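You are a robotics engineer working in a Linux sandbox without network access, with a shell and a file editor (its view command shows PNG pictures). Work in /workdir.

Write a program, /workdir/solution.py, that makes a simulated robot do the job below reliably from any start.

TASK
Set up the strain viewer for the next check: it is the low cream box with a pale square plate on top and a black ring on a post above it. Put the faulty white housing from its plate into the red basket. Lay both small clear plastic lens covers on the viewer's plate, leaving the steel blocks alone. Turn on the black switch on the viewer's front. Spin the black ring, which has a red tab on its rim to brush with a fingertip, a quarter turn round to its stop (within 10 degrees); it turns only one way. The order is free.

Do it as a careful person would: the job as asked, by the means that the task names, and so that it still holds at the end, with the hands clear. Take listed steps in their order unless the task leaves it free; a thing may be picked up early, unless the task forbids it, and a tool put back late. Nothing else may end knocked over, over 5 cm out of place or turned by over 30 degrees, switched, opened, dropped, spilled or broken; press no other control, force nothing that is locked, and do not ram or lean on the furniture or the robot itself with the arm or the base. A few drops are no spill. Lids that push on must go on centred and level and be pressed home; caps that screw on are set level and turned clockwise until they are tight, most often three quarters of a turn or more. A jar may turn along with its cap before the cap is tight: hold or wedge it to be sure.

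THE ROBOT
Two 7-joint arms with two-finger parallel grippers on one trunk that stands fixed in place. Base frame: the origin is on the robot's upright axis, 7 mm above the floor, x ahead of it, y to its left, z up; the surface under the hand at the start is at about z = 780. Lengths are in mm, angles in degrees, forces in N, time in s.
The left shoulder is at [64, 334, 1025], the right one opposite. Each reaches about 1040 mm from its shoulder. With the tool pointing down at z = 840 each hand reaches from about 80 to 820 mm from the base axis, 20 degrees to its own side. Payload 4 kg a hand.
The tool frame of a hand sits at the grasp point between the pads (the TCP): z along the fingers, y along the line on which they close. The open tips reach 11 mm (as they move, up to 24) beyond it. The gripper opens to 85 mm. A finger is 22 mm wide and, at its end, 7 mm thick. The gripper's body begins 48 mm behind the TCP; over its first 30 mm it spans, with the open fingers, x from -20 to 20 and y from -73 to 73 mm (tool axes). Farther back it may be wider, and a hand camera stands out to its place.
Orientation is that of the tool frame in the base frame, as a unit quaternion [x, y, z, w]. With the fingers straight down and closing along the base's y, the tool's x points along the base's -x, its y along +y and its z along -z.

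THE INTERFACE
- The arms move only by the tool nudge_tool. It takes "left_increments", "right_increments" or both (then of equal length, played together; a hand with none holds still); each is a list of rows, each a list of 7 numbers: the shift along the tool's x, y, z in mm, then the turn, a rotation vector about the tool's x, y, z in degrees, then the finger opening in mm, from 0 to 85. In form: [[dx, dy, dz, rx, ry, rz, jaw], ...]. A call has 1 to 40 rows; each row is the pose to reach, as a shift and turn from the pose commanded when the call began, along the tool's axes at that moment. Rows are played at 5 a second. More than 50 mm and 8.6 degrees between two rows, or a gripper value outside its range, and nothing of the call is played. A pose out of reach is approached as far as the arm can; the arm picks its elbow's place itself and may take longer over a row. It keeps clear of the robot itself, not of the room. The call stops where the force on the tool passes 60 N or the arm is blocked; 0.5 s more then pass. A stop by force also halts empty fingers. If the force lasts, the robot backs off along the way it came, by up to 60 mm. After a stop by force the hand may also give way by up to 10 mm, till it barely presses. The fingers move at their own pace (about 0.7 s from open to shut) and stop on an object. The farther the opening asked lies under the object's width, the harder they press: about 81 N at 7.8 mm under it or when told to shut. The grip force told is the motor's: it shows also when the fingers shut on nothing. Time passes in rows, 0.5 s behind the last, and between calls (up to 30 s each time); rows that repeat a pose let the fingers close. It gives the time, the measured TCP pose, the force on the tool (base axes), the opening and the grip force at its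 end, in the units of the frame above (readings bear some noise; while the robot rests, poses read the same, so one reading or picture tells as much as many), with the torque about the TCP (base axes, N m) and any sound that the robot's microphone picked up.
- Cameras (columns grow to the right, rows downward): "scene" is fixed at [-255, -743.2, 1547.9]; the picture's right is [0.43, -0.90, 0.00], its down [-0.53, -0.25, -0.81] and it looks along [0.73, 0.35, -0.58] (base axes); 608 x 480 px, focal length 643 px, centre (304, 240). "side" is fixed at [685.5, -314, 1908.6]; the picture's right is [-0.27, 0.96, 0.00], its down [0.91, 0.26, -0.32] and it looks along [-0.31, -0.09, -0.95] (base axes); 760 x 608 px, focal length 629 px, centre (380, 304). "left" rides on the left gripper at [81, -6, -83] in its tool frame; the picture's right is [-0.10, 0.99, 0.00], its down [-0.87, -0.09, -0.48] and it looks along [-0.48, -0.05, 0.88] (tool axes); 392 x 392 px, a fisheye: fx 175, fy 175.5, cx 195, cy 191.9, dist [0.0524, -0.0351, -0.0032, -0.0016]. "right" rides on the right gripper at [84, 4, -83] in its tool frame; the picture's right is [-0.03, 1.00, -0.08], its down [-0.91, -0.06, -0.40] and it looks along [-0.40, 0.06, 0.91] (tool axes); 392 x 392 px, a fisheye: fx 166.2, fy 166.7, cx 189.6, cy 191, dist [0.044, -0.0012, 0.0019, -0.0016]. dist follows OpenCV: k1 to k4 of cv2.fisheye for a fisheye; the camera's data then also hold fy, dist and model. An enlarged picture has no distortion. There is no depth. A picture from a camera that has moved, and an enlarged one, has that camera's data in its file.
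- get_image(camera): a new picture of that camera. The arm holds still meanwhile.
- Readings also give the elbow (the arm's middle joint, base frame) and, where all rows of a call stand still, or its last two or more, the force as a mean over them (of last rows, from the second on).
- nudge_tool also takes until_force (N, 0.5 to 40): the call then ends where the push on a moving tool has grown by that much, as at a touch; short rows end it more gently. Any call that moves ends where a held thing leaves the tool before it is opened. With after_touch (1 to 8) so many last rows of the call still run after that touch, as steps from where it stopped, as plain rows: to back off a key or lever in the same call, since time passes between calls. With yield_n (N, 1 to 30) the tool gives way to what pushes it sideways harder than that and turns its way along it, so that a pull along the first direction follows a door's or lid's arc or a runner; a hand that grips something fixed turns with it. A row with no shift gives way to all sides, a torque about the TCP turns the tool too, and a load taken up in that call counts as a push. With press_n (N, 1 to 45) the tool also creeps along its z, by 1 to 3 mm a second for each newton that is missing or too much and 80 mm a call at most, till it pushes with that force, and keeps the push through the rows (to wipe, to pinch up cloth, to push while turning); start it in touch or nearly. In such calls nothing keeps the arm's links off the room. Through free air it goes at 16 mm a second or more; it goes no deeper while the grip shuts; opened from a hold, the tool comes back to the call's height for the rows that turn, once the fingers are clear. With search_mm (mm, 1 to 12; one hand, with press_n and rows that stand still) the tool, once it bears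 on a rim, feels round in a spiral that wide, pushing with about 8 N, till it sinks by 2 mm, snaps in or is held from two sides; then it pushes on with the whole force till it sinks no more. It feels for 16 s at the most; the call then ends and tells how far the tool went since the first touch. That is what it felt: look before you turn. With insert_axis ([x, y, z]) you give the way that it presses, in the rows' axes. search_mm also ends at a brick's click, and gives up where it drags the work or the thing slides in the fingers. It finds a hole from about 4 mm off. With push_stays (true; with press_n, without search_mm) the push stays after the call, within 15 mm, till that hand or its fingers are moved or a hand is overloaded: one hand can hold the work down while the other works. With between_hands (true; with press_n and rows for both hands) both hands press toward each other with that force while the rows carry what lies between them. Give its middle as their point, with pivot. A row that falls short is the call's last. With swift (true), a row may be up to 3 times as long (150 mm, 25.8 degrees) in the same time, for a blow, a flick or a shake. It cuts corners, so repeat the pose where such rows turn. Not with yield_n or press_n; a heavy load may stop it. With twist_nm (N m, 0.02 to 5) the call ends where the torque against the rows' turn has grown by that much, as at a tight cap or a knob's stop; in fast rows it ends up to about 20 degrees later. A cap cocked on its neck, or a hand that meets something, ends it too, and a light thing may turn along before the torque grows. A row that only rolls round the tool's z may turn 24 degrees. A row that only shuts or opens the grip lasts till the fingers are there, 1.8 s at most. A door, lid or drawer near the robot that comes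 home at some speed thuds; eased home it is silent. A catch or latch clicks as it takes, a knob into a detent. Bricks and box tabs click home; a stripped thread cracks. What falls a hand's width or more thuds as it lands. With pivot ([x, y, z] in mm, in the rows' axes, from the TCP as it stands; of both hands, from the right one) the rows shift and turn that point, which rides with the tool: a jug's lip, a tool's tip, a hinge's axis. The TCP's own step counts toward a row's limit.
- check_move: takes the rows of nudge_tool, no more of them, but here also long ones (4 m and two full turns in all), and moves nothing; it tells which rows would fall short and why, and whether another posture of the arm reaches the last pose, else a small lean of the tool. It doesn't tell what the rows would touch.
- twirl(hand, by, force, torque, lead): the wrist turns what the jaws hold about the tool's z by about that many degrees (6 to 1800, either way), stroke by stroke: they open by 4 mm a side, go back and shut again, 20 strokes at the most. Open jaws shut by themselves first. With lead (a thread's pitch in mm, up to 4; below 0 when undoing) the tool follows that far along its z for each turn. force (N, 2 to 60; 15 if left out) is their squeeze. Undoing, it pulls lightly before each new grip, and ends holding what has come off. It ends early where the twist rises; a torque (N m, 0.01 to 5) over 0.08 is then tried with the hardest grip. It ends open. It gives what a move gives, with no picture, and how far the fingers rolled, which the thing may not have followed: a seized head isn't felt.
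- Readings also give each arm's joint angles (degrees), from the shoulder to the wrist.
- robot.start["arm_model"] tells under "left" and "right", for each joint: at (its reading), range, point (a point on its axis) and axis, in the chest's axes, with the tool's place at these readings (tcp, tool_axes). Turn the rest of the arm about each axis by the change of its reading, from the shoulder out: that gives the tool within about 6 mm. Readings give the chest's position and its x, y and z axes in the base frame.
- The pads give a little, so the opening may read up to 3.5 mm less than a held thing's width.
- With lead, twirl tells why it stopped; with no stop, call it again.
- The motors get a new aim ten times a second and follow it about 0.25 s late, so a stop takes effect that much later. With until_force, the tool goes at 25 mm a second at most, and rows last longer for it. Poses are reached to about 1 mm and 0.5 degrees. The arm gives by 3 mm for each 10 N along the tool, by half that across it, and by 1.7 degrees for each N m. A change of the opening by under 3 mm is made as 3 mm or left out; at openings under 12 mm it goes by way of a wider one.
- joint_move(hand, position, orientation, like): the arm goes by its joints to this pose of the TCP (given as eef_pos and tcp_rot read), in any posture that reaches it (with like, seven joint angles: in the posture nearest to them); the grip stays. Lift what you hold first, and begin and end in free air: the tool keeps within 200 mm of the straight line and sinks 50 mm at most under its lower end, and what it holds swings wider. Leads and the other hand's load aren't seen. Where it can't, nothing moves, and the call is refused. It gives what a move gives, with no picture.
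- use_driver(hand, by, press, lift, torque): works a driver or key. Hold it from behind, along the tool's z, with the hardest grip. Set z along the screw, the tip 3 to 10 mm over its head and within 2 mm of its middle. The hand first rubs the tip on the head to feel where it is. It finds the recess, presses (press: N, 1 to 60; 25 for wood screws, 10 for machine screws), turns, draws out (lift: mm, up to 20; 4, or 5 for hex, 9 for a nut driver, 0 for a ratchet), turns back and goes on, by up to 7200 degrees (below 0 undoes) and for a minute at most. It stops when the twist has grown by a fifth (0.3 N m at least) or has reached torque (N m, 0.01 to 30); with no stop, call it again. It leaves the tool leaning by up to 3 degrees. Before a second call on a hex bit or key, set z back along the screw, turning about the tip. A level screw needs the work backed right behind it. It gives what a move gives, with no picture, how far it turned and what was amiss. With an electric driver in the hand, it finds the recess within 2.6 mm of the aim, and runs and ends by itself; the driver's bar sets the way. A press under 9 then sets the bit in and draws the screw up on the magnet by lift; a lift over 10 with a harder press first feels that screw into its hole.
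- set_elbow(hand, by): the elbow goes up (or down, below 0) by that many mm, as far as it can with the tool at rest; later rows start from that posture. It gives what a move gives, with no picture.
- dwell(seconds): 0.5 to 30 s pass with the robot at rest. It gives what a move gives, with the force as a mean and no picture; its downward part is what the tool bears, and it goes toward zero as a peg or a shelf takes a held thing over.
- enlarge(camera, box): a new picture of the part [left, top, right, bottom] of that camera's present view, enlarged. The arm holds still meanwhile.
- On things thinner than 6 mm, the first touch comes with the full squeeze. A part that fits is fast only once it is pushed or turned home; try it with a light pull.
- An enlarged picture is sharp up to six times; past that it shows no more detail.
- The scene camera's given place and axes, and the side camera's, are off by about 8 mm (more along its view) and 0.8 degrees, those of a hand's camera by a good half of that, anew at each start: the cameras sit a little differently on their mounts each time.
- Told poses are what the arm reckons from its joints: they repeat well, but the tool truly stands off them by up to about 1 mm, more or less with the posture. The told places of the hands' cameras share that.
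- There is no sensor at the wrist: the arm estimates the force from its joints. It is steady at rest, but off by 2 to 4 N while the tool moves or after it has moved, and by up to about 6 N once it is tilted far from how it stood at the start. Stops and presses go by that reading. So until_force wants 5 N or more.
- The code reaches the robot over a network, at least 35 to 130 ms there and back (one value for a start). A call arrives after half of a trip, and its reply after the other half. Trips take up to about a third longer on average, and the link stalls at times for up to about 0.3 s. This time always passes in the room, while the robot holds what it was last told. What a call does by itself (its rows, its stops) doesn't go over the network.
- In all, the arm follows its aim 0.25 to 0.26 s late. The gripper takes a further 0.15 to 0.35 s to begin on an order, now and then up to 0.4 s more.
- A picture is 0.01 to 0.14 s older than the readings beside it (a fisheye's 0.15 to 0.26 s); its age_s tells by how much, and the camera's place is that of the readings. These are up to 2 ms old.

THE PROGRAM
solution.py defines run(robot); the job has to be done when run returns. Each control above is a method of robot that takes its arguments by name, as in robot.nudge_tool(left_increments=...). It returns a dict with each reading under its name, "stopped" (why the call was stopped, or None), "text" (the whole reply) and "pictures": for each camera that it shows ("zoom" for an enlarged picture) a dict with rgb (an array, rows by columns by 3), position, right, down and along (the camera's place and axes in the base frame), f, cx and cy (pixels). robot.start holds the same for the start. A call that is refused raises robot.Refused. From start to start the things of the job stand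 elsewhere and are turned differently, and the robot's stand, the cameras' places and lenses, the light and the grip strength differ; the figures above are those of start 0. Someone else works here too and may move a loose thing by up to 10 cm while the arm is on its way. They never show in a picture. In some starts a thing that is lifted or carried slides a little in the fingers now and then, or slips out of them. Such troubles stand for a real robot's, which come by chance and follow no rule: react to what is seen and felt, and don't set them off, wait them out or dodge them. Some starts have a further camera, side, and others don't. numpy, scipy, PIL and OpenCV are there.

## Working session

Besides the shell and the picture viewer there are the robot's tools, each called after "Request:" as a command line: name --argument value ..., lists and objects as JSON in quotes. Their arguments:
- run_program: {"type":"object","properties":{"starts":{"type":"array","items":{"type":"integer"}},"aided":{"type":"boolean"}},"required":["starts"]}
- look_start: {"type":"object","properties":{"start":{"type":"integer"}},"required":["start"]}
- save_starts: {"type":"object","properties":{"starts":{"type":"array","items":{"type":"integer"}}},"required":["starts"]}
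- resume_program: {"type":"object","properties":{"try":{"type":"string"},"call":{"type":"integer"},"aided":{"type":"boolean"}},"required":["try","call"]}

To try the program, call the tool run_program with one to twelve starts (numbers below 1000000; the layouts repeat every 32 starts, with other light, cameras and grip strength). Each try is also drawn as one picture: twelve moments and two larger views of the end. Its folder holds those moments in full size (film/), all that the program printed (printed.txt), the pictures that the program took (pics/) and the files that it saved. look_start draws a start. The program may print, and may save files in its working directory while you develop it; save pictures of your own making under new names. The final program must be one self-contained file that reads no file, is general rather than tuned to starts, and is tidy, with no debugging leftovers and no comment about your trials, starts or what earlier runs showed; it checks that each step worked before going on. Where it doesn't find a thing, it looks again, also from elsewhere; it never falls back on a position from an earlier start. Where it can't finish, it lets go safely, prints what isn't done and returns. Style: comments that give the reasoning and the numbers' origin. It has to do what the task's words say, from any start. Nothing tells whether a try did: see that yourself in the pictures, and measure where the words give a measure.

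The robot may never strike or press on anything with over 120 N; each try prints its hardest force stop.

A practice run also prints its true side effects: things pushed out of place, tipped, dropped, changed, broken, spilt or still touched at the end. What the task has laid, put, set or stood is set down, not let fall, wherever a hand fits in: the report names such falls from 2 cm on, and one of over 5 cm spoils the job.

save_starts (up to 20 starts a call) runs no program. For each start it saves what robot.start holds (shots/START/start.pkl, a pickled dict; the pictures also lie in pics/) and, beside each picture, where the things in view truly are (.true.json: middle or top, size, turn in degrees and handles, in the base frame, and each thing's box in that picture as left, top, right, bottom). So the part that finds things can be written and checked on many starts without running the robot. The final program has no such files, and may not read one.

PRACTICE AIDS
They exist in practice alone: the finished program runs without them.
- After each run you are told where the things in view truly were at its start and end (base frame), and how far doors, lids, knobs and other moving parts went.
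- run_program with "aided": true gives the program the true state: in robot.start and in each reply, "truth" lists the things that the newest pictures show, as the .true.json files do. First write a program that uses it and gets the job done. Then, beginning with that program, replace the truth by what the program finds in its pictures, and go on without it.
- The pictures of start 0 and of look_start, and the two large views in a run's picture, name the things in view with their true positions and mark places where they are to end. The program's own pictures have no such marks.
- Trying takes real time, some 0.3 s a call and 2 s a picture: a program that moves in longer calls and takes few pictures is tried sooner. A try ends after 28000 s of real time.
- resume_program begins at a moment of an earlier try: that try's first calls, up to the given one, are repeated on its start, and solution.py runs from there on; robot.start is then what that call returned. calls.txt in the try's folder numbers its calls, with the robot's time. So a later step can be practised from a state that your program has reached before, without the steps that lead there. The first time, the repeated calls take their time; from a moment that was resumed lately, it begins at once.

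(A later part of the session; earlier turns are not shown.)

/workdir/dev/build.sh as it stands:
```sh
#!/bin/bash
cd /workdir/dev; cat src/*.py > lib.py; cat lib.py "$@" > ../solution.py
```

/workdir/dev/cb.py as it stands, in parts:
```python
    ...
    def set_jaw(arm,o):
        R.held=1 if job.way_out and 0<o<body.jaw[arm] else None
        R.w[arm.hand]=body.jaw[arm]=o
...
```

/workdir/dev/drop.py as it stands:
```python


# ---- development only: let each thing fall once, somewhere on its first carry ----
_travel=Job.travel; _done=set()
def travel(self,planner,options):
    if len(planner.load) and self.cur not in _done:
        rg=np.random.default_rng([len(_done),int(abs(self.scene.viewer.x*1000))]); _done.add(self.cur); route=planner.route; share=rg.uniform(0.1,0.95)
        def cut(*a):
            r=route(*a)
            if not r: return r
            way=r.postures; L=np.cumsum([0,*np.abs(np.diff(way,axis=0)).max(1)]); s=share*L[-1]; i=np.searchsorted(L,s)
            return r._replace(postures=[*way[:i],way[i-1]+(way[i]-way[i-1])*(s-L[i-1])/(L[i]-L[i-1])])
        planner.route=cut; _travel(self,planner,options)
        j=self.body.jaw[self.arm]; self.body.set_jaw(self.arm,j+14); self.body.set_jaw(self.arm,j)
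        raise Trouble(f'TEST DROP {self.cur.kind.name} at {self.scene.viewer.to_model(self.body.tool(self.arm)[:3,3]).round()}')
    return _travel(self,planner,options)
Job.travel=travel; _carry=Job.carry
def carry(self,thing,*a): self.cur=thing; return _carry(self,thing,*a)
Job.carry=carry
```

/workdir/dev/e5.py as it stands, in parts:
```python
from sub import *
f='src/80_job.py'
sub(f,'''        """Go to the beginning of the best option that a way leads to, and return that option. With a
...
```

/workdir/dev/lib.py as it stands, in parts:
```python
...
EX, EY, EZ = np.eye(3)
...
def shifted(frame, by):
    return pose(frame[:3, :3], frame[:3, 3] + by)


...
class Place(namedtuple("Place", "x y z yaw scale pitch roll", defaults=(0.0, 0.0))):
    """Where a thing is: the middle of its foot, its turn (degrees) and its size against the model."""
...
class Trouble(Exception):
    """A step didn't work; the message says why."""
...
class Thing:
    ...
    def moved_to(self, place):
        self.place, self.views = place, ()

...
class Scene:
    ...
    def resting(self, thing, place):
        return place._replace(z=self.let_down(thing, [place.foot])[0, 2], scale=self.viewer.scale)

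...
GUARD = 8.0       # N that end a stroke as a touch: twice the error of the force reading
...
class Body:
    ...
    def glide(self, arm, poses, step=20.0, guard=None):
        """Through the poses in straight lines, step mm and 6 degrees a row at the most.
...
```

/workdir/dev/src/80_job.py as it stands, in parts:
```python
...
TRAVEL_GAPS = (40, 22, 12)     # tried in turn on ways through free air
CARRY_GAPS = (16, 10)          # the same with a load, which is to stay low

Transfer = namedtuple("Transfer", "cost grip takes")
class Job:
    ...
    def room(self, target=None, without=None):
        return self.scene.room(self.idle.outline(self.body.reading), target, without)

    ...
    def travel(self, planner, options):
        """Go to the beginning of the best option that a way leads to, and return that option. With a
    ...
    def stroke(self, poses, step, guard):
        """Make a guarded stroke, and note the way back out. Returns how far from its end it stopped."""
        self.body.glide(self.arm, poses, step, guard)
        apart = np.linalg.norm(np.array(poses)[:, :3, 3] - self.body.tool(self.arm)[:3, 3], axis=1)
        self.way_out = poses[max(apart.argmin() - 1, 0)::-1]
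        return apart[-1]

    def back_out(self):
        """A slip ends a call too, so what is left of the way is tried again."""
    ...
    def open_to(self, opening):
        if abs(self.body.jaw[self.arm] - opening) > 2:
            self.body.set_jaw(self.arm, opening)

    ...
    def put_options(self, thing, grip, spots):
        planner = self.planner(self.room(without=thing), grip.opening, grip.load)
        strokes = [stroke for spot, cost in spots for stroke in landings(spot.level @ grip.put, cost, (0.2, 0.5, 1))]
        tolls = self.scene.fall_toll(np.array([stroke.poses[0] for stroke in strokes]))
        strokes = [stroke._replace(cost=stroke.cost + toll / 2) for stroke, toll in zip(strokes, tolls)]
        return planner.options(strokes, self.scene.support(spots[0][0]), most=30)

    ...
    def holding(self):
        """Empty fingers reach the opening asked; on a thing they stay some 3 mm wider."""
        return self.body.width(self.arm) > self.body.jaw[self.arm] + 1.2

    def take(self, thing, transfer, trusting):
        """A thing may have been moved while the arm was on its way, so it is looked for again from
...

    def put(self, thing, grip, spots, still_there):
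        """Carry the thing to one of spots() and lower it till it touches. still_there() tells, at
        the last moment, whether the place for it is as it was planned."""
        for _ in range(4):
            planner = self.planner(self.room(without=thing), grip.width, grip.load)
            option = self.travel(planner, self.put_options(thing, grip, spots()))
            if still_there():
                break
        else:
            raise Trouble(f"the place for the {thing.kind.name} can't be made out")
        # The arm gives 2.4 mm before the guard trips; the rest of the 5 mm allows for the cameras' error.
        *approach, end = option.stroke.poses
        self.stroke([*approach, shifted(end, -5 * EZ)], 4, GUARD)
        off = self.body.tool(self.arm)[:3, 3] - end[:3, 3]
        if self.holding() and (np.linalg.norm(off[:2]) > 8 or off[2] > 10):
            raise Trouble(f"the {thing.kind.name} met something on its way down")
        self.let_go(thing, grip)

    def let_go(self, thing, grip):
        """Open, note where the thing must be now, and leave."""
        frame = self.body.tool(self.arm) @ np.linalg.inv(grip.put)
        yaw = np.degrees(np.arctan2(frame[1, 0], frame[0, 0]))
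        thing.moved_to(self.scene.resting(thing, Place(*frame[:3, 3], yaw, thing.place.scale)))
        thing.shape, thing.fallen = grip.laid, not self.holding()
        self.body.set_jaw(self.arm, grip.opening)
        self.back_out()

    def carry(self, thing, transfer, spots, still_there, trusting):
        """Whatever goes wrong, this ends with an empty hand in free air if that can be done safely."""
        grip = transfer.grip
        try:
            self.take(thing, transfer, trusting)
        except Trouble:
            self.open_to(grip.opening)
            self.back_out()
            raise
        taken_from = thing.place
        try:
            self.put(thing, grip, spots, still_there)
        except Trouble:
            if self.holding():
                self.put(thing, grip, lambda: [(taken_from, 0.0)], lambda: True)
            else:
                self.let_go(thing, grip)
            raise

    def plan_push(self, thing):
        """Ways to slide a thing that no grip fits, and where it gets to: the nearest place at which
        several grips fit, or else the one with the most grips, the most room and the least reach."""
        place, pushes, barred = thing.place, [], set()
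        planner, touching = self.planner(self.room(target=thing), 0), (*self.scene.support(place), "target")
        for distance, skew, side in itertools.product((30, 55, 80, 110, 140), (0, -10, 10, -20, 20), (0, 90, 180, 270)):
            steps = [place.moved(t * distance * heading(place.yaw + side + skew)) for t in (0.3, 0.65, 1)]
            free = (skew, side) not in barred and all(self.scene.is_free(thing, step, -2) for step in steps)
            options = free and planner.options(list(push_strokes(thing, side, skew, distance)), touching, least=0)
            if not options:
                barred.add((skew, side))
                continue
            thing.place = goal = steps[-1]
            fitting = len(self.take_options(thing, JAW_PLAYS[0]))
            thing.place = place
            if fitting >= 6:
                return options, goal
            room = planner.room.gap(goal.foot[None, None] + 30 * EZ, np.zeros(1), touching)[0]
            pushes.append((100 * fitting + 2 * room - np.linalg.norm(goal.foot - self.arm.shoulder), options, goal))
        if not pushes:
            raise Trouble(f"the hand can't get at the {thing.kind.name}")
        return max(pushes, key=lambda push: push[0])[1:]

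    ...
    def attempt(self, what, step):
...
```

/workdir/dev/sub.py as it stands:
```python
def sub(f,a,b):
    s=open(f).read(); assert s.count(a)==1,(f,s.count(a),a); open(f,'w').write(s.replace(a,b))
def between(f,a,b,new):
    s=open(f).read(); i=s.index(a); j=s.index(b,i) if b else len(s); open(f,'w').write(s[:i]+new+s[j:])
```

```bash
cd /workdir/dev; export OMP_NUM_THREADS=1 OPENBLAS_NUM_THREADS=1; cat > e9.py <<'EOF'
from sub import *
f='src/80_job.py'
between(f,'    def put(self','    def plan_push','''    def put(self, thing, grip, spots, still_there):
        """Carry the thing to one of spots() and lower it till it touches. still_there() tells, at
        the last moment, whether the place for it is as it was planned."""
        sagging = np.vstack([grip.load, grip.load - SAG * np.append(grip.put[2, :3], 0)])
        for _ in range(4):
            planner = self.planner(self.room(without=thing), grip.width, sagging)
            option = self.travel(planner, self.put_options(thing, grip, spots()))
            if still_there():
                break
        else:
            raise Trouble(f"the place for the {thing.kind.name} can't be made out")
        # The arm gives 2.4 mm before the guard trips; the rest of the 5 mm allows for the cameras' error.
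        *approach, end = option.stroke.poses
        self.stroke([*approach, shifted(end, -5 * EZ)], 4, GUARD)
        # A thing that has slid down in the fingers touches early, by its own height at the most.
        early = self.body.tool(self.arm)[2, 3] - end[2, 3]
        if self.holding() and early > grip.laid.size[2] + 5:
            raise Trouble(f"the {thing.kind.name} met something on its way down")
        if early > 4:
            self.lower(early + 5)

    def lower(self, depth):
        """Straight down, till what is held bears on something."""
        if self.holding():
            tool = self.body.tool(self.arm)
            self.way_out = [tool, *self.way_out]
            self.body.glide(self.arm, [shifted(tool, -depth * EZ)], 4, GUARD)

    def let_go(self, thing, grip):
        """Open, note where the thing must be now, and leave."""
        frame = self.body.tool(self.arm) @ np.linalg.inv(grip.put)
        yaw = np.degrees(np.arctan2(frame[1, 0], frame[0, 0]))
        thing.moved_to(self.scene.resting(thing, Place(*frame[:3, 3], yaw, thing.place.scale)))
        thing.shape, thing.fallen = grip.laid, not self.holding()
        self.body.set_jaw(self.arm, grip.opening)
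        self.back_out()

    def carry(self, thing, transfer, spots, still_there, trusting):
        """Whatever goes wrong, this ends with an empty hand in free air. A thing that can't be
        delivered is put back, or failing that set down where it is."""
        grip = transfer.grip
        try:
            self.take(thing, transfer, trusting)
        except Trouble:
            self.open_to(grip.opening)
            self.back_out()
            raise
        try:
            self.put(thing, grip, spots, still_there)
        except Trouble:
            put_back = partial(self.put, thing, grip, lambda: [(thing.place, 0.0)], lambda: True)
            if self.holding() and not self.attempt(f"put the {thing.kind.name} back", put_back):
                self.lower(400)
            raise
        finally:
            self.let_go(thing, grip)

''')
sub(f,'''                if self.holding():
                    raise
                print(''','''                print(''')
sub(f,'''CARRY_GAPS = (16, 10)          # the same with a load, which is to stay low
''','''CARRY_GAPS = (14, 9)           # the same with a load, which is to stay low
SAG = 10.0        # mm more are kept free under a load, since it may slide down in the fingers
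''')
EOF
python3 e9.py; ./build.sh dbg.py; cat cb.py | head -40; (python3 st.py fall 0 16 1 > a.txt & python3 st.py fall 16 32 1 > b.txt; wait); cat a.txt b.txt | awk '{print $5}' | sort | uniq -c; grep -h X a.txt b.txt
```

```text
"""carry benchmark: cb.py layouts...  -> how high and how near the edges loads travel"""
import sys
a=sys.argv[1:]; sys.argv=['x']; exec(open('st.py').read().split("if __name__")[0])
import multiprocessing as mp, pickle
def risk(P):
    x,y,z=P.T; z=np.maximum(z-8,0); d=100-np.maximum(abs(x),abs(y)); top=(d>0)&(z>85)
    p=0.4*(np.exp(-np.maximum(x+260,-50)/(0.8*z+10))+np.exp(-np.maximum(y+300,-50)/(0.8*z+10)))+0.05*np.minimum(z/100,1.5)
    return np.minimum(p,1)*np.where(top,np.exp(-np.maximum(d,0)/(0.8*np.maximum(z-92,0)+10)),1)
def one(n):
    job=setup(n); sc=job.scene; body=job.body; R=body.robot; arm=job.arm; T=[]; out=[]
    job.holding=lambda: R.held is not None
    sj=body.set_jaw
    def set_jaw(arm,o):
        R.held=1 if job.way_out and 0<o<body.jaw[arm] else None
        R.w[arm.hand]=body.jaw[arm]=o
    body.set_jaw=set_jaw
    jm,nt=R.joint_move,R.nudge_tool
    def rec(tools,dt):
        if R.held: T.extend([*p,dt/len(tools)] for p in sc.viewer.to_model(tools[:,:3,3]+15*tools[:,:3,2]))
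    def jm2(**k):
        q,t=R.q[arm.hand],R.t; r=jm(**k); rec(arm.forward(np.linspace(q,R.q[arm.hand],20))[0],R.t-t); return r
    def nt2(**k):
        P,t=body.tool(arm),R.t; r=nt(**k); rows=np.array(k[arm.hand+'_increments']); rec(P@pose(Rotation.from_rotvec(rows[:,3:6],degrees=True).as_matrix(),rows[:,:3]),R.t-t); return r
    R.joint_move,R.nudge_tool=jm2,nt2
    for k,step in enumerate((job.bin_housing,partial(job.lay_cover,sc.covers[0]),partial(job.lay_cover,sc.covers[1]))):
        T.clear(); t0=time.process_time(); ok=job.attempt(f'{n}/{k}',step); A=np.array(T)
        out.append((n,k,ok,A[:,3].sum(),A[:,2].max(),risk(A[:,:3])@A[:,3],risk(A[:,:3]).max(),time.process_time()-t0,A) if len(A) else (n,k,ok,0,0,0,0,0,np.zeros((1,4))))
    return out
with mp.get_context('fork').Pool(2) as P: X=sum(P.map(one,list(map(int,a)) or range(32),1),[])
pickle.dump(X,open('cb.pkl','wb')); M=np.array([x[:8] for x in X],float); np.set_printoptions(precision=2,suppress=True)
print('n k ok time maxz risk*t maxrisk cpu')
for k in range(3): print(M[M[:,1]==k].mean(0))
print(M[np.argsort(-M[:,5])[:10]])
im=np.full((1000,1500,3),255,np.uint8)
for x in X:
    k=x[1]; A=x[8]; px=lambda p:(int(k*500+300-p[1]*.55),int(300-p[0]*.55))
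    for r in ((-260,-300,470,500),(-100,-100,100,100)): cv2.rectangle(im,px(r[:2]),px(r[2:]),(0,0,0))
    t=np.cumsum(A[:,3])/max(A[:,3].sum(),1)
    for i,(p,q) in enumerate(zip(A,A[1:])):
        c=cv2.applyColorMap(np.uint8([[min(p[2],255)]]),cv2.COLORMAP_JET)[0,0].tolist(); cv2.line(im,px(p),px(q),c,2)
     88 T
      3 pT
      1 pX
      1 ppT
      1 pppX
      1 pppppX
      1 rT
fall 13 1 1 pppppX (221, -70, 0, 37, 0) reach 751 cpu 113
fall 19 2 1 pppX (221, -50, 0, 251, 0) reach 824 cpu 80
fall 27 2 1 pX (75, 169, 0, 75, 0) reach 801 cpu 29
```

```bash
cd /workdir/dev; export OMP_NUM_THREADS=1 OPENBLAS_NUM_THREADS=1; (python3 st.py move 0 32 2 > a.txt & python3 st.py move 0 32 3 > b.txt; wait); cat a.txt b.txt | awk '{print $5}' | sort | uniq -c; grep -h -E "X|pp" a.txt b.txt
```

```text
Still running in the background as job /tmp/bash_jobs.1000/81925f51a814 (pid 6649).
```

```bash
cat /tmp/bash_jobs.1000/81925f51a814/stdout /tmp/bash_jobs.1000/81925f51a814/stderr; cd /workdir/dev; cat one.py why2.py
```

```text
    188 T
      2 pT
      1 pX
      1 rT
move 7 2 2 pX (205, -102, 0, 2, 0) reach 854 cpu 29
import sys
a=sys.argv[1:]; sys.argv=['x']; exec(open('st.py').read().split("if __name__")[0])
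for spec in a:
    mode,n,k,seed=spec.split(':'); job,t,spots=build(mode,int(n),int(k),int(seed)); sc=job.scene
    pp=job.plan_push
    def plan(t):
        o,g=pp(t); P=o[0].stroke.poses[2]; z=-sc.viewer.axes.T@P[:3,2]; w=unit(g.foot-t.place.foot)
        print('   push',sc.viewer.to_model(t.place.foot).round(),'->',sc.viewer.to_model(g.foot).round(),len(o),f'cost {o[0].cost:.1f} lean {np.degrees(np.arctan2(z[1],z[0])):.0f} tilt {np.degrees(np.arccos(z[2])):.0f} y.w {P[:3,1]@w:.2f} z {P[2,3]-t.place.z:.0f}'); return o,g
    job.plan_push=plan
    t0=time.time(); print(spec,solve(job,t,spots),round(time.time()-t0),flush=True)
import sys,collections
a=sys.argv[1:]; sys.argv=['x']; exec(open('st.py').read().split("if __name__")[0])
def blockers(room,c,r,touch=()):
    d=Room.distances(c,room.rows)-r[:,None]+1e3*np.array([n in touch for n in room.names]); i,j=np.unravel_index(d.argmin(),d.shape); return d.min(),f'{room.names[j]}:{i}:{d.min():.0f}'
for spec in a:
    mode,n,k,seed,side=spec.split(':'); job,t,spots=build(mode,int(n),int(k),int(seed)); sc=job.scene; arm=job.arm
    print(spec,sc.viewer.to_model(t.place.foot).round(),round(t.place.yaw-sc.viewer.yaw))
    rows=[]; pl=job.planner(0,target=t); touch=(*sc.support(t.place),'target')
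    for skew in (0,-10,10,-20,20):
      print(skew,[sc.is_free(t,t.place.moved(d*heading(t.place.yaw+int(side)+skew)),2) for d in (9,20,30)])
      for st in list(push_strokes(t,int(side),skew,30))[::2]:
        P=st.poses[2]
        reach=np.linalg.norm(arm.wrist_offset(P))-(arm.upper+arm.fore-3)
        if reach>0: continue
        tips,ts=blockers(pl.room,apply(P,pl.fingers[:,:3]),pl.fingers[:,3],touch); body,bs=blockers(pl.room,apply(P,pl.body[:,:3]),pl.body[:,3])
        if min(tips,body)<-12: continue
        z=-sc.viewer.axes.T@P[:3,2]; y=sc.viewer.axes.T@P[:3,1]; s=f'skew {skew} lean {np.degrees(np.arctan2(z[1],z[0])):.0f} tilt {np.degrees(np.arccos(z[2])):.0f} y {np.degrees(np.arctan2(y[1],y[0])):.0f} reach {reach:.0f} tips {ts} body {bs}'; ag=-50
        q,_=arm.postures(P[None])
        if len(q):
            G=np.min(pl.arm_gaps(q),axis=0); ag=G.max(); c,r=arm.link_spheres(*arm.forward(q[G.argmax()])); s+=' arm '+blockers(pl.room,c[0],r)[1]
        rows.append((min(-reach,tips,body,ag),s))
    for m,s in sorted(rows)[::-1][:14]: print('  ',round(m),s)
```

```bash
cd /workdir/dev; ./build.sh dbg.py drop.py; cp -r src src_020
```

```text
(no output)
```

Request:
run_program --starts '[58,59,60,61,62,63,48,50]' --aided true

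```text
start 58: the program ran to its end; ended at 558 s after 290 calls; force stops 0; side effects: none; picture: runs/020_start58/film.png
truly, at the start (base frame, mm): faulty housing middle [509.0, -554.0, 887.0], turned -57.0 degrees; reject basket middle [374.0, -255.0, 818.0], turned -76.0 degrees; sample lens cover middle [360.0, -810.0, 797.0], turned -35.0 degrees; strain viewer stage top [458.0, -555.0, 877.0], turned -90.0 degrees; dull lens cover middle [692.0, -496.0, 797.0], turned 91.0 degrees; strain viewer switch middle [350.0, -556.0, 839.0], turned to 0.0 degrees (shut 0.0, open 90.0); strain viewer filter ring middle [451.0, -555.0, 1062.0], turned to 0.0 degrees (shut 0.0, open 90.0); thickness gauge plunger middle [439.0, -26.0, 1032.0], slid to -0.0 (shut 0.0, open 43.0)
truly, at the end (base frame, mm): faulty housing middle [374.0, -252.0, 801.0], turned -168.0 degrees; reject basket middle [374.0, -255.0, 818.0], turned -76.0 degrees; sample lens cover middle [431.0, -528.0, 885.0], turned 0.0 degrees; strain viewer stage top [458.0, -555.0, 877.0], turned -90.0 degrees; dull lens cover middle [486.0, -583.0, 885.0], turned -180.0 degrees; strain viewer switch middle [350.0, -556.0, 839.0], turned to 90.0 degrees (shut 0.0, open 90.0); strain viewer filter ring middle [454.0, -557.0, 1062.0], turned to 90.0 degrees (shut 0.0, open 90.0)
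truly, parts that move: strain viewer switch turns from 0 (shut) to 90 (open) degrees: 0 at the start, 0 to 90 on the way, 90 at the end; strain viewer filter ring turns from 0 (shut) to 90 (open) degrees: 0 at the start, 0 to 90 on the way, 90 at the end; thickness gauge plunger slides from 0 (shut) to 43 (open) mm: -0 at the start, -0 to -0 on the way, -0 at the end; test bench third drawer slides from 0 (shut) to 331 (open) mm: 0 at the start, 0 to 0 on the way, 0 at the end
Trying again: TEST DROP housing at [-18. 199. 130.].
Trying again: TEST DROP lens cover at [-41. -16. 146.].
Trying again: TEST DROP lens cover at [269.  53.  71.].
The strain viewer is set up.

start 59: the program ran to its end; ended at 463 s after 254 calls; force stops 0; side effects: none; picture: runs/020_start59/film.png
truly, at the start (base frame, mm): faulty housing middle [693.0, 480.0, 972.0], turned -96.0 degrees; reject basket middle [809.0, 658.0, 897.0], turned 78.0 degrees; sample lens cover middle [509.0, 358.0, 874.0], turned -18.0 degrees; strain viewer stage top [663.0, 418.0, 962.0], turned -139.0 degrees; dull lens cover middle [927.0, 199.0, 874.0], turned -39.0 degrees; strain viewer switch middle [585.0, 507.0, 920.0], turned to 0.0 degrees (shut 0.0, open 90.0); strain viewer filter ring middle [658.0, 424.0, 1163.0], turned to 0.0 degrees (shut 0.0, open 90.0)
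truly, at the end (base frame, mm): faulty housing middle [811.0, 660.0, 879.0], turned 169.0 degrees; reject basket middle [809.0, 658.0, 897.0], turned 78.0 degrees; sample lens cover middle [666.0, 461.0, 970.0], turned -19.0 degrees; strain viewer stage top [663.0, 418.0, 962.0], turned -139.0 degrees; dull lens cover middle [661.0, 375.0, 970.0], turned -34.0 degrees; strain viewer switch middle [585.0, 507.0, 920.0], turned to 90.0 degrees (shut 0.0, open 90.0); strain viewer filter ring middle [658.0, 420.0, 1163.0], turned to 90.0 degrees (shut 0.0, open 90.0)
truly, parts that move: strain viewer switch turns from 0 (shut) to 90 (open) degrees: 0 at the start, 0 to 90 on the way, 90 at the end; strain viewer filter ring turns from 0 (shut) to 90 (open) degrees: 0 at the start, 0 to 90 on the way, 90 at the end; test bench third drawer slides from 0 (shut) to 361 (open) mm: 0 at the start, 0 to 0 on the way, 0 at the end; thickness gauge plunger slides from 0 (shut) to 47 (open) mm: -0 at the start, -0 to -0 on the way, -0 at the end
Trying again: TEST DROP housing at [ 39. -69. 132.].
Trying again: TEST DROP lens cover at [-26. -49. 137.].
Trying again: TEST DROP lens cover at [212. -15.  90.].
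The strain viewer is set up.

start 60: the program ran to its end; ended at 577 s after 317 calls; force stops 0; side effects: none; picture: runs/020_start60/film.png
truly, at the start (base frame, mm): faulty housing middle [393.0, -620.0, 985.0], turned -121.0 degrees; reject basket middle [311.0, -302.0, 910.0], turned 69.0 degrees; sample lens cover middle [349.0, -861.0, 886.0], turned 142.0 degrees; strain viewer stage top [441.0, -598.0, 975.0], turned -96.0 degrees; dull lens cover middle [657.0, -483.0, 886.0], turned -174.0 degrees; strain viewer switch middle [322.0, -586.0, 933.0], turned to 0.0 degrees (shut 0.0, open 90.0); strain viewer filter ring middle [433.0, -597.0, 1178.0], turned to 0.0 degrees (shut 0.0, open 90.0); colour record sheet middle [408.0, 502.0, 878.0], its own corners [[336.0, 615.0, 878.0], [332.0, 392.0, 878.0], [480.0, 390.0, 878.0], [484.0, 612.0, 878.0]], 100% lying open; thickness gauge plunger middle [484.0, -17.0, 1145.0], slid to -0.0 (shut 0.0, open 48.0); duster middle [711.0, -236.0, 878.0], its own corners [[808.0, -151.0, 878.0], [631.0, -139.0, 878.0], [617.0, -316.0, 878.0], [794.0, -328.0, 878.0]], 100% lying open
truly, at the end (base frame, mm): faulty housing middle [312.0, -302.0, 891.0], turned -170.0 degrees; reject basket middle [311.0, -303.0, 910.0], turned 69.0 degrees; sample lens cover middle [467.0, -633.0, 983.0], turned 159.0 degrees; strain viewer stage top [441.0, -598.0, 975.0], turned -96.0 degrees; dull lens cover middle [414.0, -565.0, 983.0], turned -96.0 degrees; strain viewer switch middle [322.0, -586.0, 933.0], turned to 90.0 degrees (shut 0.0, open 90.0); strain viewer filter ring middle [435.0, -600.0, 1178.0], turned to 90.0 degrees (shut 0.0, open 90.0); light booth light selector middle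 [536.0, 329.0, 1354.0], turned to 0.0 degrees (shut 0.0, open 120.0); colour record sheet middle [408.0, 502.0, 878.0], its own corners [[336.0, 615.0, 878.0], [332.0, 392.0, 878.0], [480.0, 390.0, 878.0], [484.0, 612.0, 878.0]], 100% lying open; thickness gauge plunger middle [484.0, -17.0, 1145.0], slid to -0.0 (shut 0.0, open 48.0)
truly, parts that move: strain viewer switch turns from 0 (shut) to 90 (open) degrees: 0 at the start, 0 to 90 on the way, 90 at the end; strain viewer filter ring turns from 0 (shut) to 90 (open) degrees: 0 at the start, 0 to 90 on the way, 90 at the end; thickness gauge plunger slides from 0 (shut) to 48 (open) mm: -0 at the start, -0 to -0 on the way, -0 at the end; test bench third drawer slides from 0 (shut) to 365 (open) mm: 0 at the start, 0 to 0 on the way, 0 at the end; light booth light selector turns from 0 (shut) to 120 (open) degrees: 0 at the start, 0 to 0 on the way, 0 at the end
Trying again: TEST DROP housing at [-117.  158.  131.].
Trying again: the housing isn't seen where it was.
Trying again: TEST DROP lens cover at [ -77. -249.   51.].
Trying again: the fingers missed the lens cover.
Trying again: TEST DROP lens cover at [157.  90. 109.].
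The strain viewer is set up.

start 61: the program ran to its end; ended at 470 s after 260 calls; force stops 0; side effects: none; picture: runs/020_start61/film.png
truly, at the start (base frame, mm): faulty housing middle [438.0, -633.0, 990.0], turned -25.0 degrees; reject basket middle [400.0, -300.0, 914.0], turned 92.0 degrees; sample lens cover middle [293.0, -780.0, 890.0], turned -142.0 degrees; strain viewer stage top [471.0, -605.0, 980.0], turned -94.0 degrees; dull lens cover middle [677.0, -374.0, 890.0], turned 64.0 degrees; strain viewer switch middle [351.0, -595.0, 937.0], turned to 0.0 degrees (shut 0.0, open 90.0); strain viewer filter ring middle [463.0, -604.0, 1184.0], turned to 0.0 degrees (shut 0.0, open 90.0); colour record sheet middle [406.0, 499.0, 882.0], its own corners [[330.0, 610.0, 882.0], [333.0, 386.0, 882.0], [481.0, 388.0, 882.0], [479.0, 611.0, 882.0]], 100% lying open; thickness gauge plunger middle [497.0, -20.0, 1150.0], slid to -0.0 (shut 0.0, open 48.0); test bench third drawer middle [382.0, -587.0, 747.0], slid to 0.0 (shut 0.0, open 366.0)
truly, at the end (base frame, mm): faulty housing middle [403.0, -355.0, 896.0], turned -87.0 degrees; reject basket middle [400.0, -300.0, 914.0], turned 92.0 degrees; sample lens cover middle [437.0, -633.0, 988.0], turned -169.0 degrees; strain viewer stage top [471.0, -605.0, 980.0], turned -94.0 degrees; dull lens cover middle [503.0, -577.0, 988.0], turned 50.0 degrees; strain viewer switch middle [351.0, -595.0, 937.0], turned to 90.0 degrees (shut 0.0, open 90.0); strain viewer filter ring middle [465.0, -607.0, 1184.0], turned to 90.0 degrees (shut 0.0, open 90.0); colour record sheet middle [406.0, 499.0, 882.0], its own corners [[330.0, 610.0, 882.0], [333.0, 386.0, 882.0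], [481.0, 388.0, 882.0], [479.0, 611.0, 882.0]], 100% lying open; thickness gauge plunger middle [497.0, -20.0, 1150.0], slid to -0.0 (shut 0.0, open 48.0)
truly, parts that move: strain viewer switch turns from 0 (shut) to 90 (open) degrees: 0 at the start, 0 to 90 on the way, 90 at the end; strain viewer filter ring turns from 0 (shut) to 90 (open) degrees: 0 at the start, 0 to 90 on the way, 90 at the end; thickness gauge plunger slides from 0 (shut) to 48 (open) mm: -0 at the start, -0 to -0 on the way, -0 at the end; test bench third drawer slides from 0 (shut) to 366 (open) mm: 0 at the start, 0 to 0 on the way, 0 at the end
Trying again: TEST DROP housing at [-45.  20. 141.].
Trying again: TEST DROP lens cover at [-36. -38. 141.].
Trying again: TEST DROP lens cover at [ 69. 140. 127.].
The strain viewer is set up.

start 62: the program ran to its end; ended at 568 s after 330 calls; force stops 0; side effects: none; picture: runs/020_start62/film.png
truly, at the start (base frame, mm): faulty housing middle [453.0, -530.0, 864.0], turned -146.0 degrees; reject basket middle [363.0, -207.0, 796.0], turned -2.0 degrees; sample lens cover middle [447.0, -686.0, 775.0], turned -138.0 degrees; strain viewer stage top [519.0, -525.0, 854.0], turned -87.0 degrees; dull lens cover middle [581.0, -327.0, 775.0], turned -84.0 degrees; strain viewer switch middle [413.0, -531.0, 817.0], turned to 0.0 degrees (shut 0.0, open 90.0); strain viewer filter ring middle [512.0, -525.0, 1035.0], turned to 0.0 degrees (shut 0.0, open 90.0); thickness gauge plunger middle [474.0, -9.0, 1006.0], slid to -0.0 (shut 0.0, open 42.0); light booth light selector middle [470.0, 302.0, 1191.0], turned to 0.0 degrees (shut 0.0, open 120.0)
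truly, at the end (base frame, mm): faulty housing middle [362.0, -205.0, 793.0], turned 8.0 degrees; reject basket middle [363.0, -207.0, 796.0], turned -2.0 degrees; sample lens cover middle [493.0, -555.0, 862.0], turned -162.0 degrees; strain viewer stage top [519.0, -525.0, 854.0], turned -87.0 degrees; dull lens cover middle [546.0, -496.0, 862.0], turned -87.0 degrees; strain viewer switch middle [413.0, -531.0, 817.0], turned to 90.0 degrees (shut 0.0, open 90.0); strain viewer filter ring middle [515.0, -528.0, 1035.0], turned to 90.0 degrees (shut 0.0, open 90.0); light booth light selector middle [470.0, 302.0, 1191.0], turned to 0.0 degrees (shut 0.0, open 120.0)
truly, parts that move: strain viewer switch turns from 0 (shut) to 90 (open) degrees: 0 at the start, 0 to 90 on the way, 90 at the end; strain viewer filter ring turns from 0 (shut) to 90 (open) degrees: 0 at the start, 0 to 90 on the way, 90 at the end; thickness gauge plunger slides from 0 (shut) to 42 (open) mm: -0 at the start, -0 to -0 on the way, -0 at the end; light booth light selector turns from 0 (shut) to 120 (open) degrees: 0 at the start, 0 to 0 on the way, 0 at the end; test bench third drawer slides from 0 (shut) to 324 (open) mm: 0 at the start, 0 to 0 on the way, 0 at the end
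Trying again: TEST DROP housing at [-88.  61. 148.].
Trying again: TEST DROP lens cover at [ -33. -143.  137.].
Trying again: TEST DROP lens cover at [ 84. 174. 137.].
Trying again: the fingers missed the lens cover.
The strain viewer is set up.

start 63: the program ran to its end; ended at 1153 s after 569 calls; force stops 0; side effects: none; picture: runs/020_start63/film.png
truly, at the start (base frame, mm): faulty housing middle [456.0, -585.0, 884.0], turned -152.0 degrees; reject basket middle [288.0, -149.0, 815.0], turned -93.0 degrees; sample lens cover middle [413.0, -750.0, 793.0], turned 142.0 degrees; strain viewer stage top [458.0, -553.0, 874.0], turned -91.0 degrees; dull lens cover middle [644.0, -324.0, 793.0], turned -31.0 degrees; strain viewer switch middle [349.0, -550.0, 836.0], turned to 0.0 degrees (shut 0.0, open 90.0); strain viewer filter ring middle [451.0, -553.0, 1060.0], turned to 0.0 degrees (shut 0.0, open 90.0); thickness gauge plunger middle [454.0, -21.0, 1030.0], slid to -0.0 (shut 0.0, open 43.0); light booth light selector middle [476.0, 297.0, 1220.0], turned to -0.0 degrees (shut 0.0, open 120.0)
truly, at the end (base frame, mm): faulty housing middle [287.0, -151.0, 798.0], turned -3.0 degrees; reject basket middle [288.0, -149.0, 815.0], turned -93.0 degrees; sample lens cover middle [486.0, -528.0, 882.0], turned 150.0 degrees; strain viewer stage top [458.0, -553.0, 874.0], turned -91.0 degrees; dull lens cover middle [672.0, -652.0, 793.0], turned 121.0 degrees; strain viewer switch middle [349.0, -550.0, 836.0], turned to 90.0 degrees (shut 0.0, open 90.0); strain viewer filter ring middle [453.0, -555.0, 1060.0], turned to 90.0 degrees (shut 0.0, open 90.0); light booth light selector middle [476.0, 297.0, 1220.0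], turned to -0.0 degrees (shut 0.0, open 120.0); colour record sheet middle [346.0, 445.0, 786.0], its own corners [[272.0, 542.0, 786.0], [285.0, 339.0, 786.0], [420.0, 348.0, 786.0], [407.0, 550.0, 786.0]], 100% lying open
truly, parts that move: strain viewer switch turns from 0 (shut) to 90 (open) degrees: 0 at the start, 0 to 90 on the way, 90 at the end; strain viewer filter ring turns from 0 (shut) to 90 (open) degrees: 0 at the start, 0 to 90 on the way, 90 at the end; thickness gauge plunger slides from 0 (shut) to 43 (open) mm: -0 at the start, -0 to -0 on the way, -0 at the end; light booth light selector turns from 0 (shut) to 120 (open) degrees: -0 at the start, -0 to -0 on the way, -0 at the end; test bench third drawer slides from 0 (shut) to 333 (open) mm: 0 at the start, 0 to 0 on the way, 0 at the end
Trying again: TEST DROP housing at [-195.  387.   88.].
Trying again: TEST DROP lens cover at [-33. -63. 140.].
Trying again: the arm was stopped on its way (stopped (right hand): the held thing left the tool; the commanded pose is now the measured one).
Trying again: the arm was stopped on its way (stopped (right hand): the held thing left the tool; the commanded pose is now the measured one).
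Could not lay the other lens cover on the plate: the lens cover didn't get there in eight tries.
Could not lay the other lens cover on the plate: the lens cover didn't get there in eight tries.
Not done: lay the other lens cover on the plate.

start 48: the program ran to its end; ended at 443 s after 282 calls; force stops 0; side effects: none; picture: runs/020_start48/film.png
truly, at the start (base frame, mm): faulty housing middle [567.0, -714.0, 881.0], turned 61.0 degrees; reject basket middle [436.0, -439.0, 813.0], turned -129.0 degrees; sample lens cover middle [522.0, -944.0, 792.0], turned 47.0 degrees; strain viewer stage top [504.0, -704.0, 871.0], turned -89.0 degrees; dull lens cover middle [817.0, -607.0, 792.0], turned 94.0 degrees; strain viewer switch middle [398.0, -706.0, 834.0], turned to 0.0 degrees (shut 0.0, open 90.0); strain viewer filter ring middle [497.0, -704.0, 1053.0], turned to 0.0 degrees (shut 0.0, open 90.0); light booth light selector middle [484.0, 127.0, 1210.0], turned to 0.0 degrees (shut 0.0, open 120.0); thickness gauge plunger middle [477.0, -185.0, 1023.0], slid to -0.0 (shut 0.0, open 43.0)
truly, at the end (base frame, mm): faulty housing middle [437.0, -440.0, 797.0], turned 170.0 degrees; reject basket middle [437.0, -439.0, 813.0], turned -129.0 degrees; sample lens cover middle [533.0, -730.0, 879.0], turned 107.0 degrees; strain viewer stage top [504.0, -704.0, 871.0], turned -89.0 degrees; dull lens cover middle [476.0, -678.0, 879.0], turned 77.0 degrees; strain viewer switch middle [398.0, -706.0, 834.0], turned to 90.0 degrees (shut 0.0, open 90.0); strain viewer filter ring middle [500.0, -706.0, 1053.0], turned to 90.0 degrees (shut 0.0, open 90.0); colour chip middle [324.0, 634.0, 790.0], turned -85.0 degrees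; colour chip middle [323.0, 710.0, 790.0], turned -90.0 degrees; chip tray middle [360.0, 711.0, 798.0], turned -89.0 degrees; colour chip middle [400.0, 636.0, 790.0], turned -92.0 degrees; colour chip middle [321.0, 785.0, 790.0], turned -92.0 degrees; colour chip middle [398.0, 712.0, 790.0], turned -92.0 degrees
truly, parts that move: strain viewer switch turns from 0 (shut) to 90 (open) degrees: 0 at the start, 0 to 90 on the way, 90 at the end; strain viewer filter ring turns from 0 (shut) to 90 (open) degrees: 0 at the start, 0 to 90 on the way, 90 at the end; light booth light selector turns from 0 (shut) to 120 (open) degrees: 0 at the start, 0 to 0 on the way, 0 at the end; thickness gauge plunger slides from 0 (shut) to 43 (open) mm: -0 at the start, -0 to -0 on the way, -0 at the end; test bench third drawer slides from 0 (shut) to 325 (open) mm: 0 at the start, 0 to 0 on the way, 0 at the end
Trying again: TEST DROP housing at [-59. 276.  84.].
Trying again: TEST DROP lens cover at [ 68.  57. 162.].
Trying again: TEST DROP lens cover at [   8. -220.   52.].
The strain viewer is set up.

start 50: the program ran to its end; ended at 438 s after 247 calls; force stops 0; side effects: none; picture: runs/020_start50/film.png
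truly, at the start (base frame, mm): faulty housing middle [547.0, -695.0, 890.0], turned 59.0 degrees; reject basket middle [567.0, -304.0, 821.0], turned -176.0 degrees; sample lens cover middle [646.0, -882.0, 800.0], turned -171.0 degrees; strain viewer stage top [586.0, -669.0, 880.0], turned -89.0 degrees; dull lens cover middle [756.0, -465.0, 800.0], turned -150.0 degrees; strain viewer switch middle [478.0, -671.0, 842.0], turned to 0.0 degrees (shut 0.0, open 90.0); strain viewer filter ring middle [579.0, -669.0, 1064.0], turned to 0.0 degrees (shut 0.0, open 90.0); light booth light selector middle [566.0, 172.0, 1222.0], turned to 0.0 degrees (shut 0.0, open 120.0); thickness gauge plunger middle [559.0, -143.0, 1034.0], slid to -0.0 (shut 0.0, open 43.0)
truly, at the end (base frame, mm): faulty housing middle [566.0, -300.0, 805.0], turned 65.0 degrees; reject basket middle [567.0, -304.0, 821.0], turned -176.0 degrees; sample lens cover middle [560.0, -697.0, 888.0], turned -149.0 degrees; strain viewer stage top [586.0, -669.0, 880.0], turned -89.0 degrees; dull lens cover middle [611.0, -644.0, 888.0], turned 61.0 degrees; strain viewer switch middle [478.0, -671.0, 842.0], turned to 90.0 degrees (shut 0.0, open 90.0); strain viewer filter ring middle [581.0, -671.0, 1064.0], turned to 90.0 degrees (shut 0.0, open 90.0); light booth light selector middle [566.0, 172.0, 1222.0], turned to 0.0 degrees (shut 0.0, open 120.0); colour record sheet middle [432.0, 313.0, 793.0], its own corners [[355.0, 406.0, 792.0], [376.0, 206.0, 792.0], [509.0, 221.0, 792.0], [488.0, 420.0, 792.0]], 100% lying open
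truly, parts that move: strain viewer switch turns from 0 (shut) to 90 (open) degrees: 0 at the start, 0 to 90 on the way, 90 at the end; strain viewer filter ring turns from 0 (shut) to 90 (open) degrees: 0 at the start, 0 to 90 on the way, 90 at the end; light booth light selector turns from 0 (shut) to 120 (open) degrees: 0 at the start, 0 to 0 on the way, 0 at the end; thickness gauge plunger slides from 0 (shut) to 43 (open) mm: -0 at the start, -0 to -0 on the way, -0 at the end; test bench third drawer slides from 0 (shut) to 329 (open) mm: 0 at the start, 0 to 0 on the way, 0 at the end
Trying again: TEST DROP housing at [ -9. 371.  73.].
Trying again: TEST DROP lens cover at [  16. -213.   62.].
Trying again: TEST DROP lens cover at [114. 153. 124.].
The strain viewer is set up.
```

```bash
cd /workdir/runs; grep -v -E "measure_viewer|set_jaw" 020_start63/trace.txt | awk '$1>330' | cut -c1-190 | head -70
```

```text
335 #131 find_near True lens at [-27.5 -53.4  92.1] yaw 167 sh 0 ERR [0.5 0.9 1.2] 0.0 tilt 0 [0.62] cpu 0
335 #131 plan_transfer 7.9 tilt 44 w 34  cpu 3
349 #132 confirm True lens at [-27.8 -53.7  92.3] yaw 167 sh 0 ERR [0.2 0.6 1.4] -0.1 tilt 0 [0.49] cpu 0
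353 #132 stroke 1.0  cpu 0
375 #132 refused joint_move the robot refused a move (it found no way there; nothing moved)
376 #132   ! joint_move stopped (right hand): the held thing left the tool; the commanded pose is now the measured F [3.4, 2.2, -0.1] w 30.1 dq 15 []
388 #135 find_near True lens at [266.8 -40.   -0. ] yaw 162 sh 0 ERR [-0.5  2.   0.4] 0.4 tilt 0 [0.07, 0.62] cpu 1
388 #135 plan_transfer 7.9 tilt 44 w 52  cpu 7
408 #136 confirm True lens at [266.6 -40.2  -0.8] yaw 162 sh 0 ERR [-0.7  1.8 -0.3] 0.3 tilt 0 [0.51] cpu 0
413 #136 stroke 0.8  cpu 0
433 #136   ! nudge_tool stopped in row 10 (right hand): the force on the tool changed by as much as was asked; the F [2.9, 0.2, 1.0] w 53.6 dq 0 []
433 #136 stroke 5.6  cpu 0
446 #139 find_near True lens at [28.3 27.8 92.2] yaw 152 sh 0 ERR [-0.2  2.2  1.3] 0.6 tilt 0 [0.72] cpu 0
446 #140 confirm False lens at [191.3 246.8  -4.3] yaw 150 sh 0 ERR [ 3.4  6.1 -3.8] 0.3 tilt 0 [0.28] cpu 0
451 #142 find_near True lens at [187.2 241.8   0.2] yaw 150 sh 0 ERR [-0.4  1.4  0.5] 0.2 tilt 0 [0.73] cpu 0
451 #142 plan_transfer 7.8 tilt 44 w 34  cpu 14
475 #143 confirm True lens at [186.9 241.   -0.2] yaw 151 sh 0 ERR [-0.7  0.7  0.2] 0.8 tilt 0 [0.8] cpu 0
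481 #143 stroke 0.6  cpu 0
503 #143 refused joint_move the robot refused a move (it found no way there; nothing moved)
507 #143 refused joint_move the robot refused a move (it found no way there; nothing moved)
510 #143   ! joint_move stopped (right hand): the held thing left the tool; the commanded pose is now the measured F [1.6, 0.4, -0.1] w 29.2 dq 5 []
520 #146 find_near True lens at [202.6 -50.    0.1] yaw 123 sh 1 ERR [166.5 -76.5 -87.6] -28.1 tilt 0 [0.12, 0.77] cpu 1
520 #146 plan_transfer None  cpu 1
520 #146 plan_transfer None  cpu 1
520 #146 plan_push [231.2 -37.8   0.1]  cpu 9
543 #147 confirm True lens at [202.5 -50.2  -0.5] yaw 123 sh 1 ERR [166.3 -76.6 -88.2] -28.2 tilt 0 [0.77] cpu 0
546 #147   ! nudge_tool stopped in row 13 (right hand): the force on the tool changed by as much as was asked; the F [2.8, 0.7, 0.0] w 0.0 dq 0 []
546 #147 stroke 32.9  cpu 0
554 #151 find_near True lens at [202.7 -49.4  -0. ] yaw 123 sh 1 ERR [166.5 -75.9 -87.7] -28.4 tilt 0 [0.25, 0.8] cpu 1
554 #151 plan_transfer None  cpu 1
554 #151 plan_transfer None  cpu 1
554 #151 plan_push [231.3 -37.3  -0. ]  cpu 9
573 #152 confirm True lens at [202.7 -49.9  -0.5] yaw 123 sh 1 ERR [166.5 -76.4 -88.1] -28.2 tilt 0 [0.75] cpu 0
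577 #152   ! nudge_tool stopped in row 13 (right hand): the force on the tool changed by as much as was asked; the F [3.0, 1.2, 0.1] w 0.0 dq 0 []
577 #152 stroke 32.6  cpu 0
584 #156 find_near True lens at [203.1 -49.2  -0. ] yaw 123 sh 1 ERR [166.9 -75.7 -87.7] -28.3 tilt 0 [0.25, 0.8] cpu 1
584 #156 plan_transfer None  cpu 1
584 #156 plan_transfer None  cpu 1
584 #156 plan_push [229.2 -32.3  -0. ]  cpu 5
607 #158 confirm False lens at [203.1 -49.2  -0. ] yaw 123 sh 1 ERR [166.9 -75.7 -87.7] -28.3 tilt 0 [0.24, 0.27] cpu 0
611 #158   ! nudge_tool stopped in row 13 (right hand): the force on the tool changed by as much as was asked; the F [2.9, 1.8, 0.2] w 0.0 dq 0 []
611 #158 stroke 30.2  cpu 0
621 #161 find_near True lens at [204.5 -51.    0. ] yaw 123 sh 1 ERR [168.2 -77.5 -87.7] -28.0 tilt 0 [0.2, 0.51] cpu 1
621 #161 plan_transfer None  cpu 1
621 #161 plan_transfer None  cpu 1
621 #161 plan_push [230.5 -34.    0. ]  cpu 4
646 #162 confirm True lens at [204.3 -50.7  -0.5] yaw 123 sh 1 ERR [168.1 -77.2 -88.2] -28.1 tilt 0 [0.67] cpu 0
649 #162   ! nudge_tool stopped in row 13 (right hand): the force on the tool changed by as much as was asked; the F [2.1, 1.8, 0.1] w 0.0 dq 0 []
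649 #162 stroke 31.9  cpu 0
660 #165 find_near True lens at [204.5 -49.3  -0. ] yaw 123 sh 1 ERR [168.4 -75.8 -87.7] -28.3 tilt 0 [0.28, 0.81] cpu 1
660 #165 plan_transfer None  cpu 1
660 #165 plan_transfer None  cpu 1
660 #165 plan_push [230.6 -32.4  -0. ]  cpu 6
681 #166 confirm True lens at [204.4 -49.9  -0.5] yaw 123 sh 1 ERR [168.2 -76.4 -88.1] -28.4 tilt 0 [0.45] cpu 0
684 #166   ! nudge_tool stopped in row 13 (right hand): the force on the tool changed by as much as was asked; the F [2.4, 0.7, 0.8] w 0.0 dq 0 []
684 #166 stroke 31.3  cpu 0
695 #169 find_near True lens at [203.9 -51.   -0. ] yaw 124 sh 1 ERR [167.8 -77.4 -87.7] -27.5 tilt 0 [0.16, 0.5] cpu 1
695 #169 plan_transfer None  cpu 1
695 #169 plan_transfer None  cpu 1
695 #169 plan_push [232.4 -38.5  -0. ]  cpu 9
719 #170 confirm True lens at [204.  -50.5  -0.3] yaw 125 sh 1 ERR [167.9 -77.  -88. ] -26.5 tilt 0 [0.3] cpu 0
722 #170   ! nudge_tool stopped in row 13 (right hand): the force on the tool changed by as much as was asked; the F [3.3, 0.3, 0.3] w 0.0 dq 0 []
722 #170 stroke 31.4  cpu 0
729 #173 find_near True lens at [204.1 -49.5  -0.1] yaw 123 sh 1 ERR [168.1 -76.  -87.7] -28.2 tilt 0 [0.2, 0.76] cpu 1
729 #173 plan_transfer None  cpu 1
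729 #173 plan_transfer None  cpu 1
729 #173 plan_push [230.1 -32.5  -0.1]  cpu 4
751 #174 confirm True lens at [204.  -49.7  -0.3] yaw 123 sh 1 ERR [168.1 -76.2 -88. ] -28.2 tilt 0 [0.72] cpu 0
755 #174   ! nudge_tool stopped in row 13 (right hand): the force on the tool changed by as much as was asked; the F [2.7, 1.2, 1.2] w 0.0 dq 0 []
755 #174 stroke 31.3  cpu 0
```

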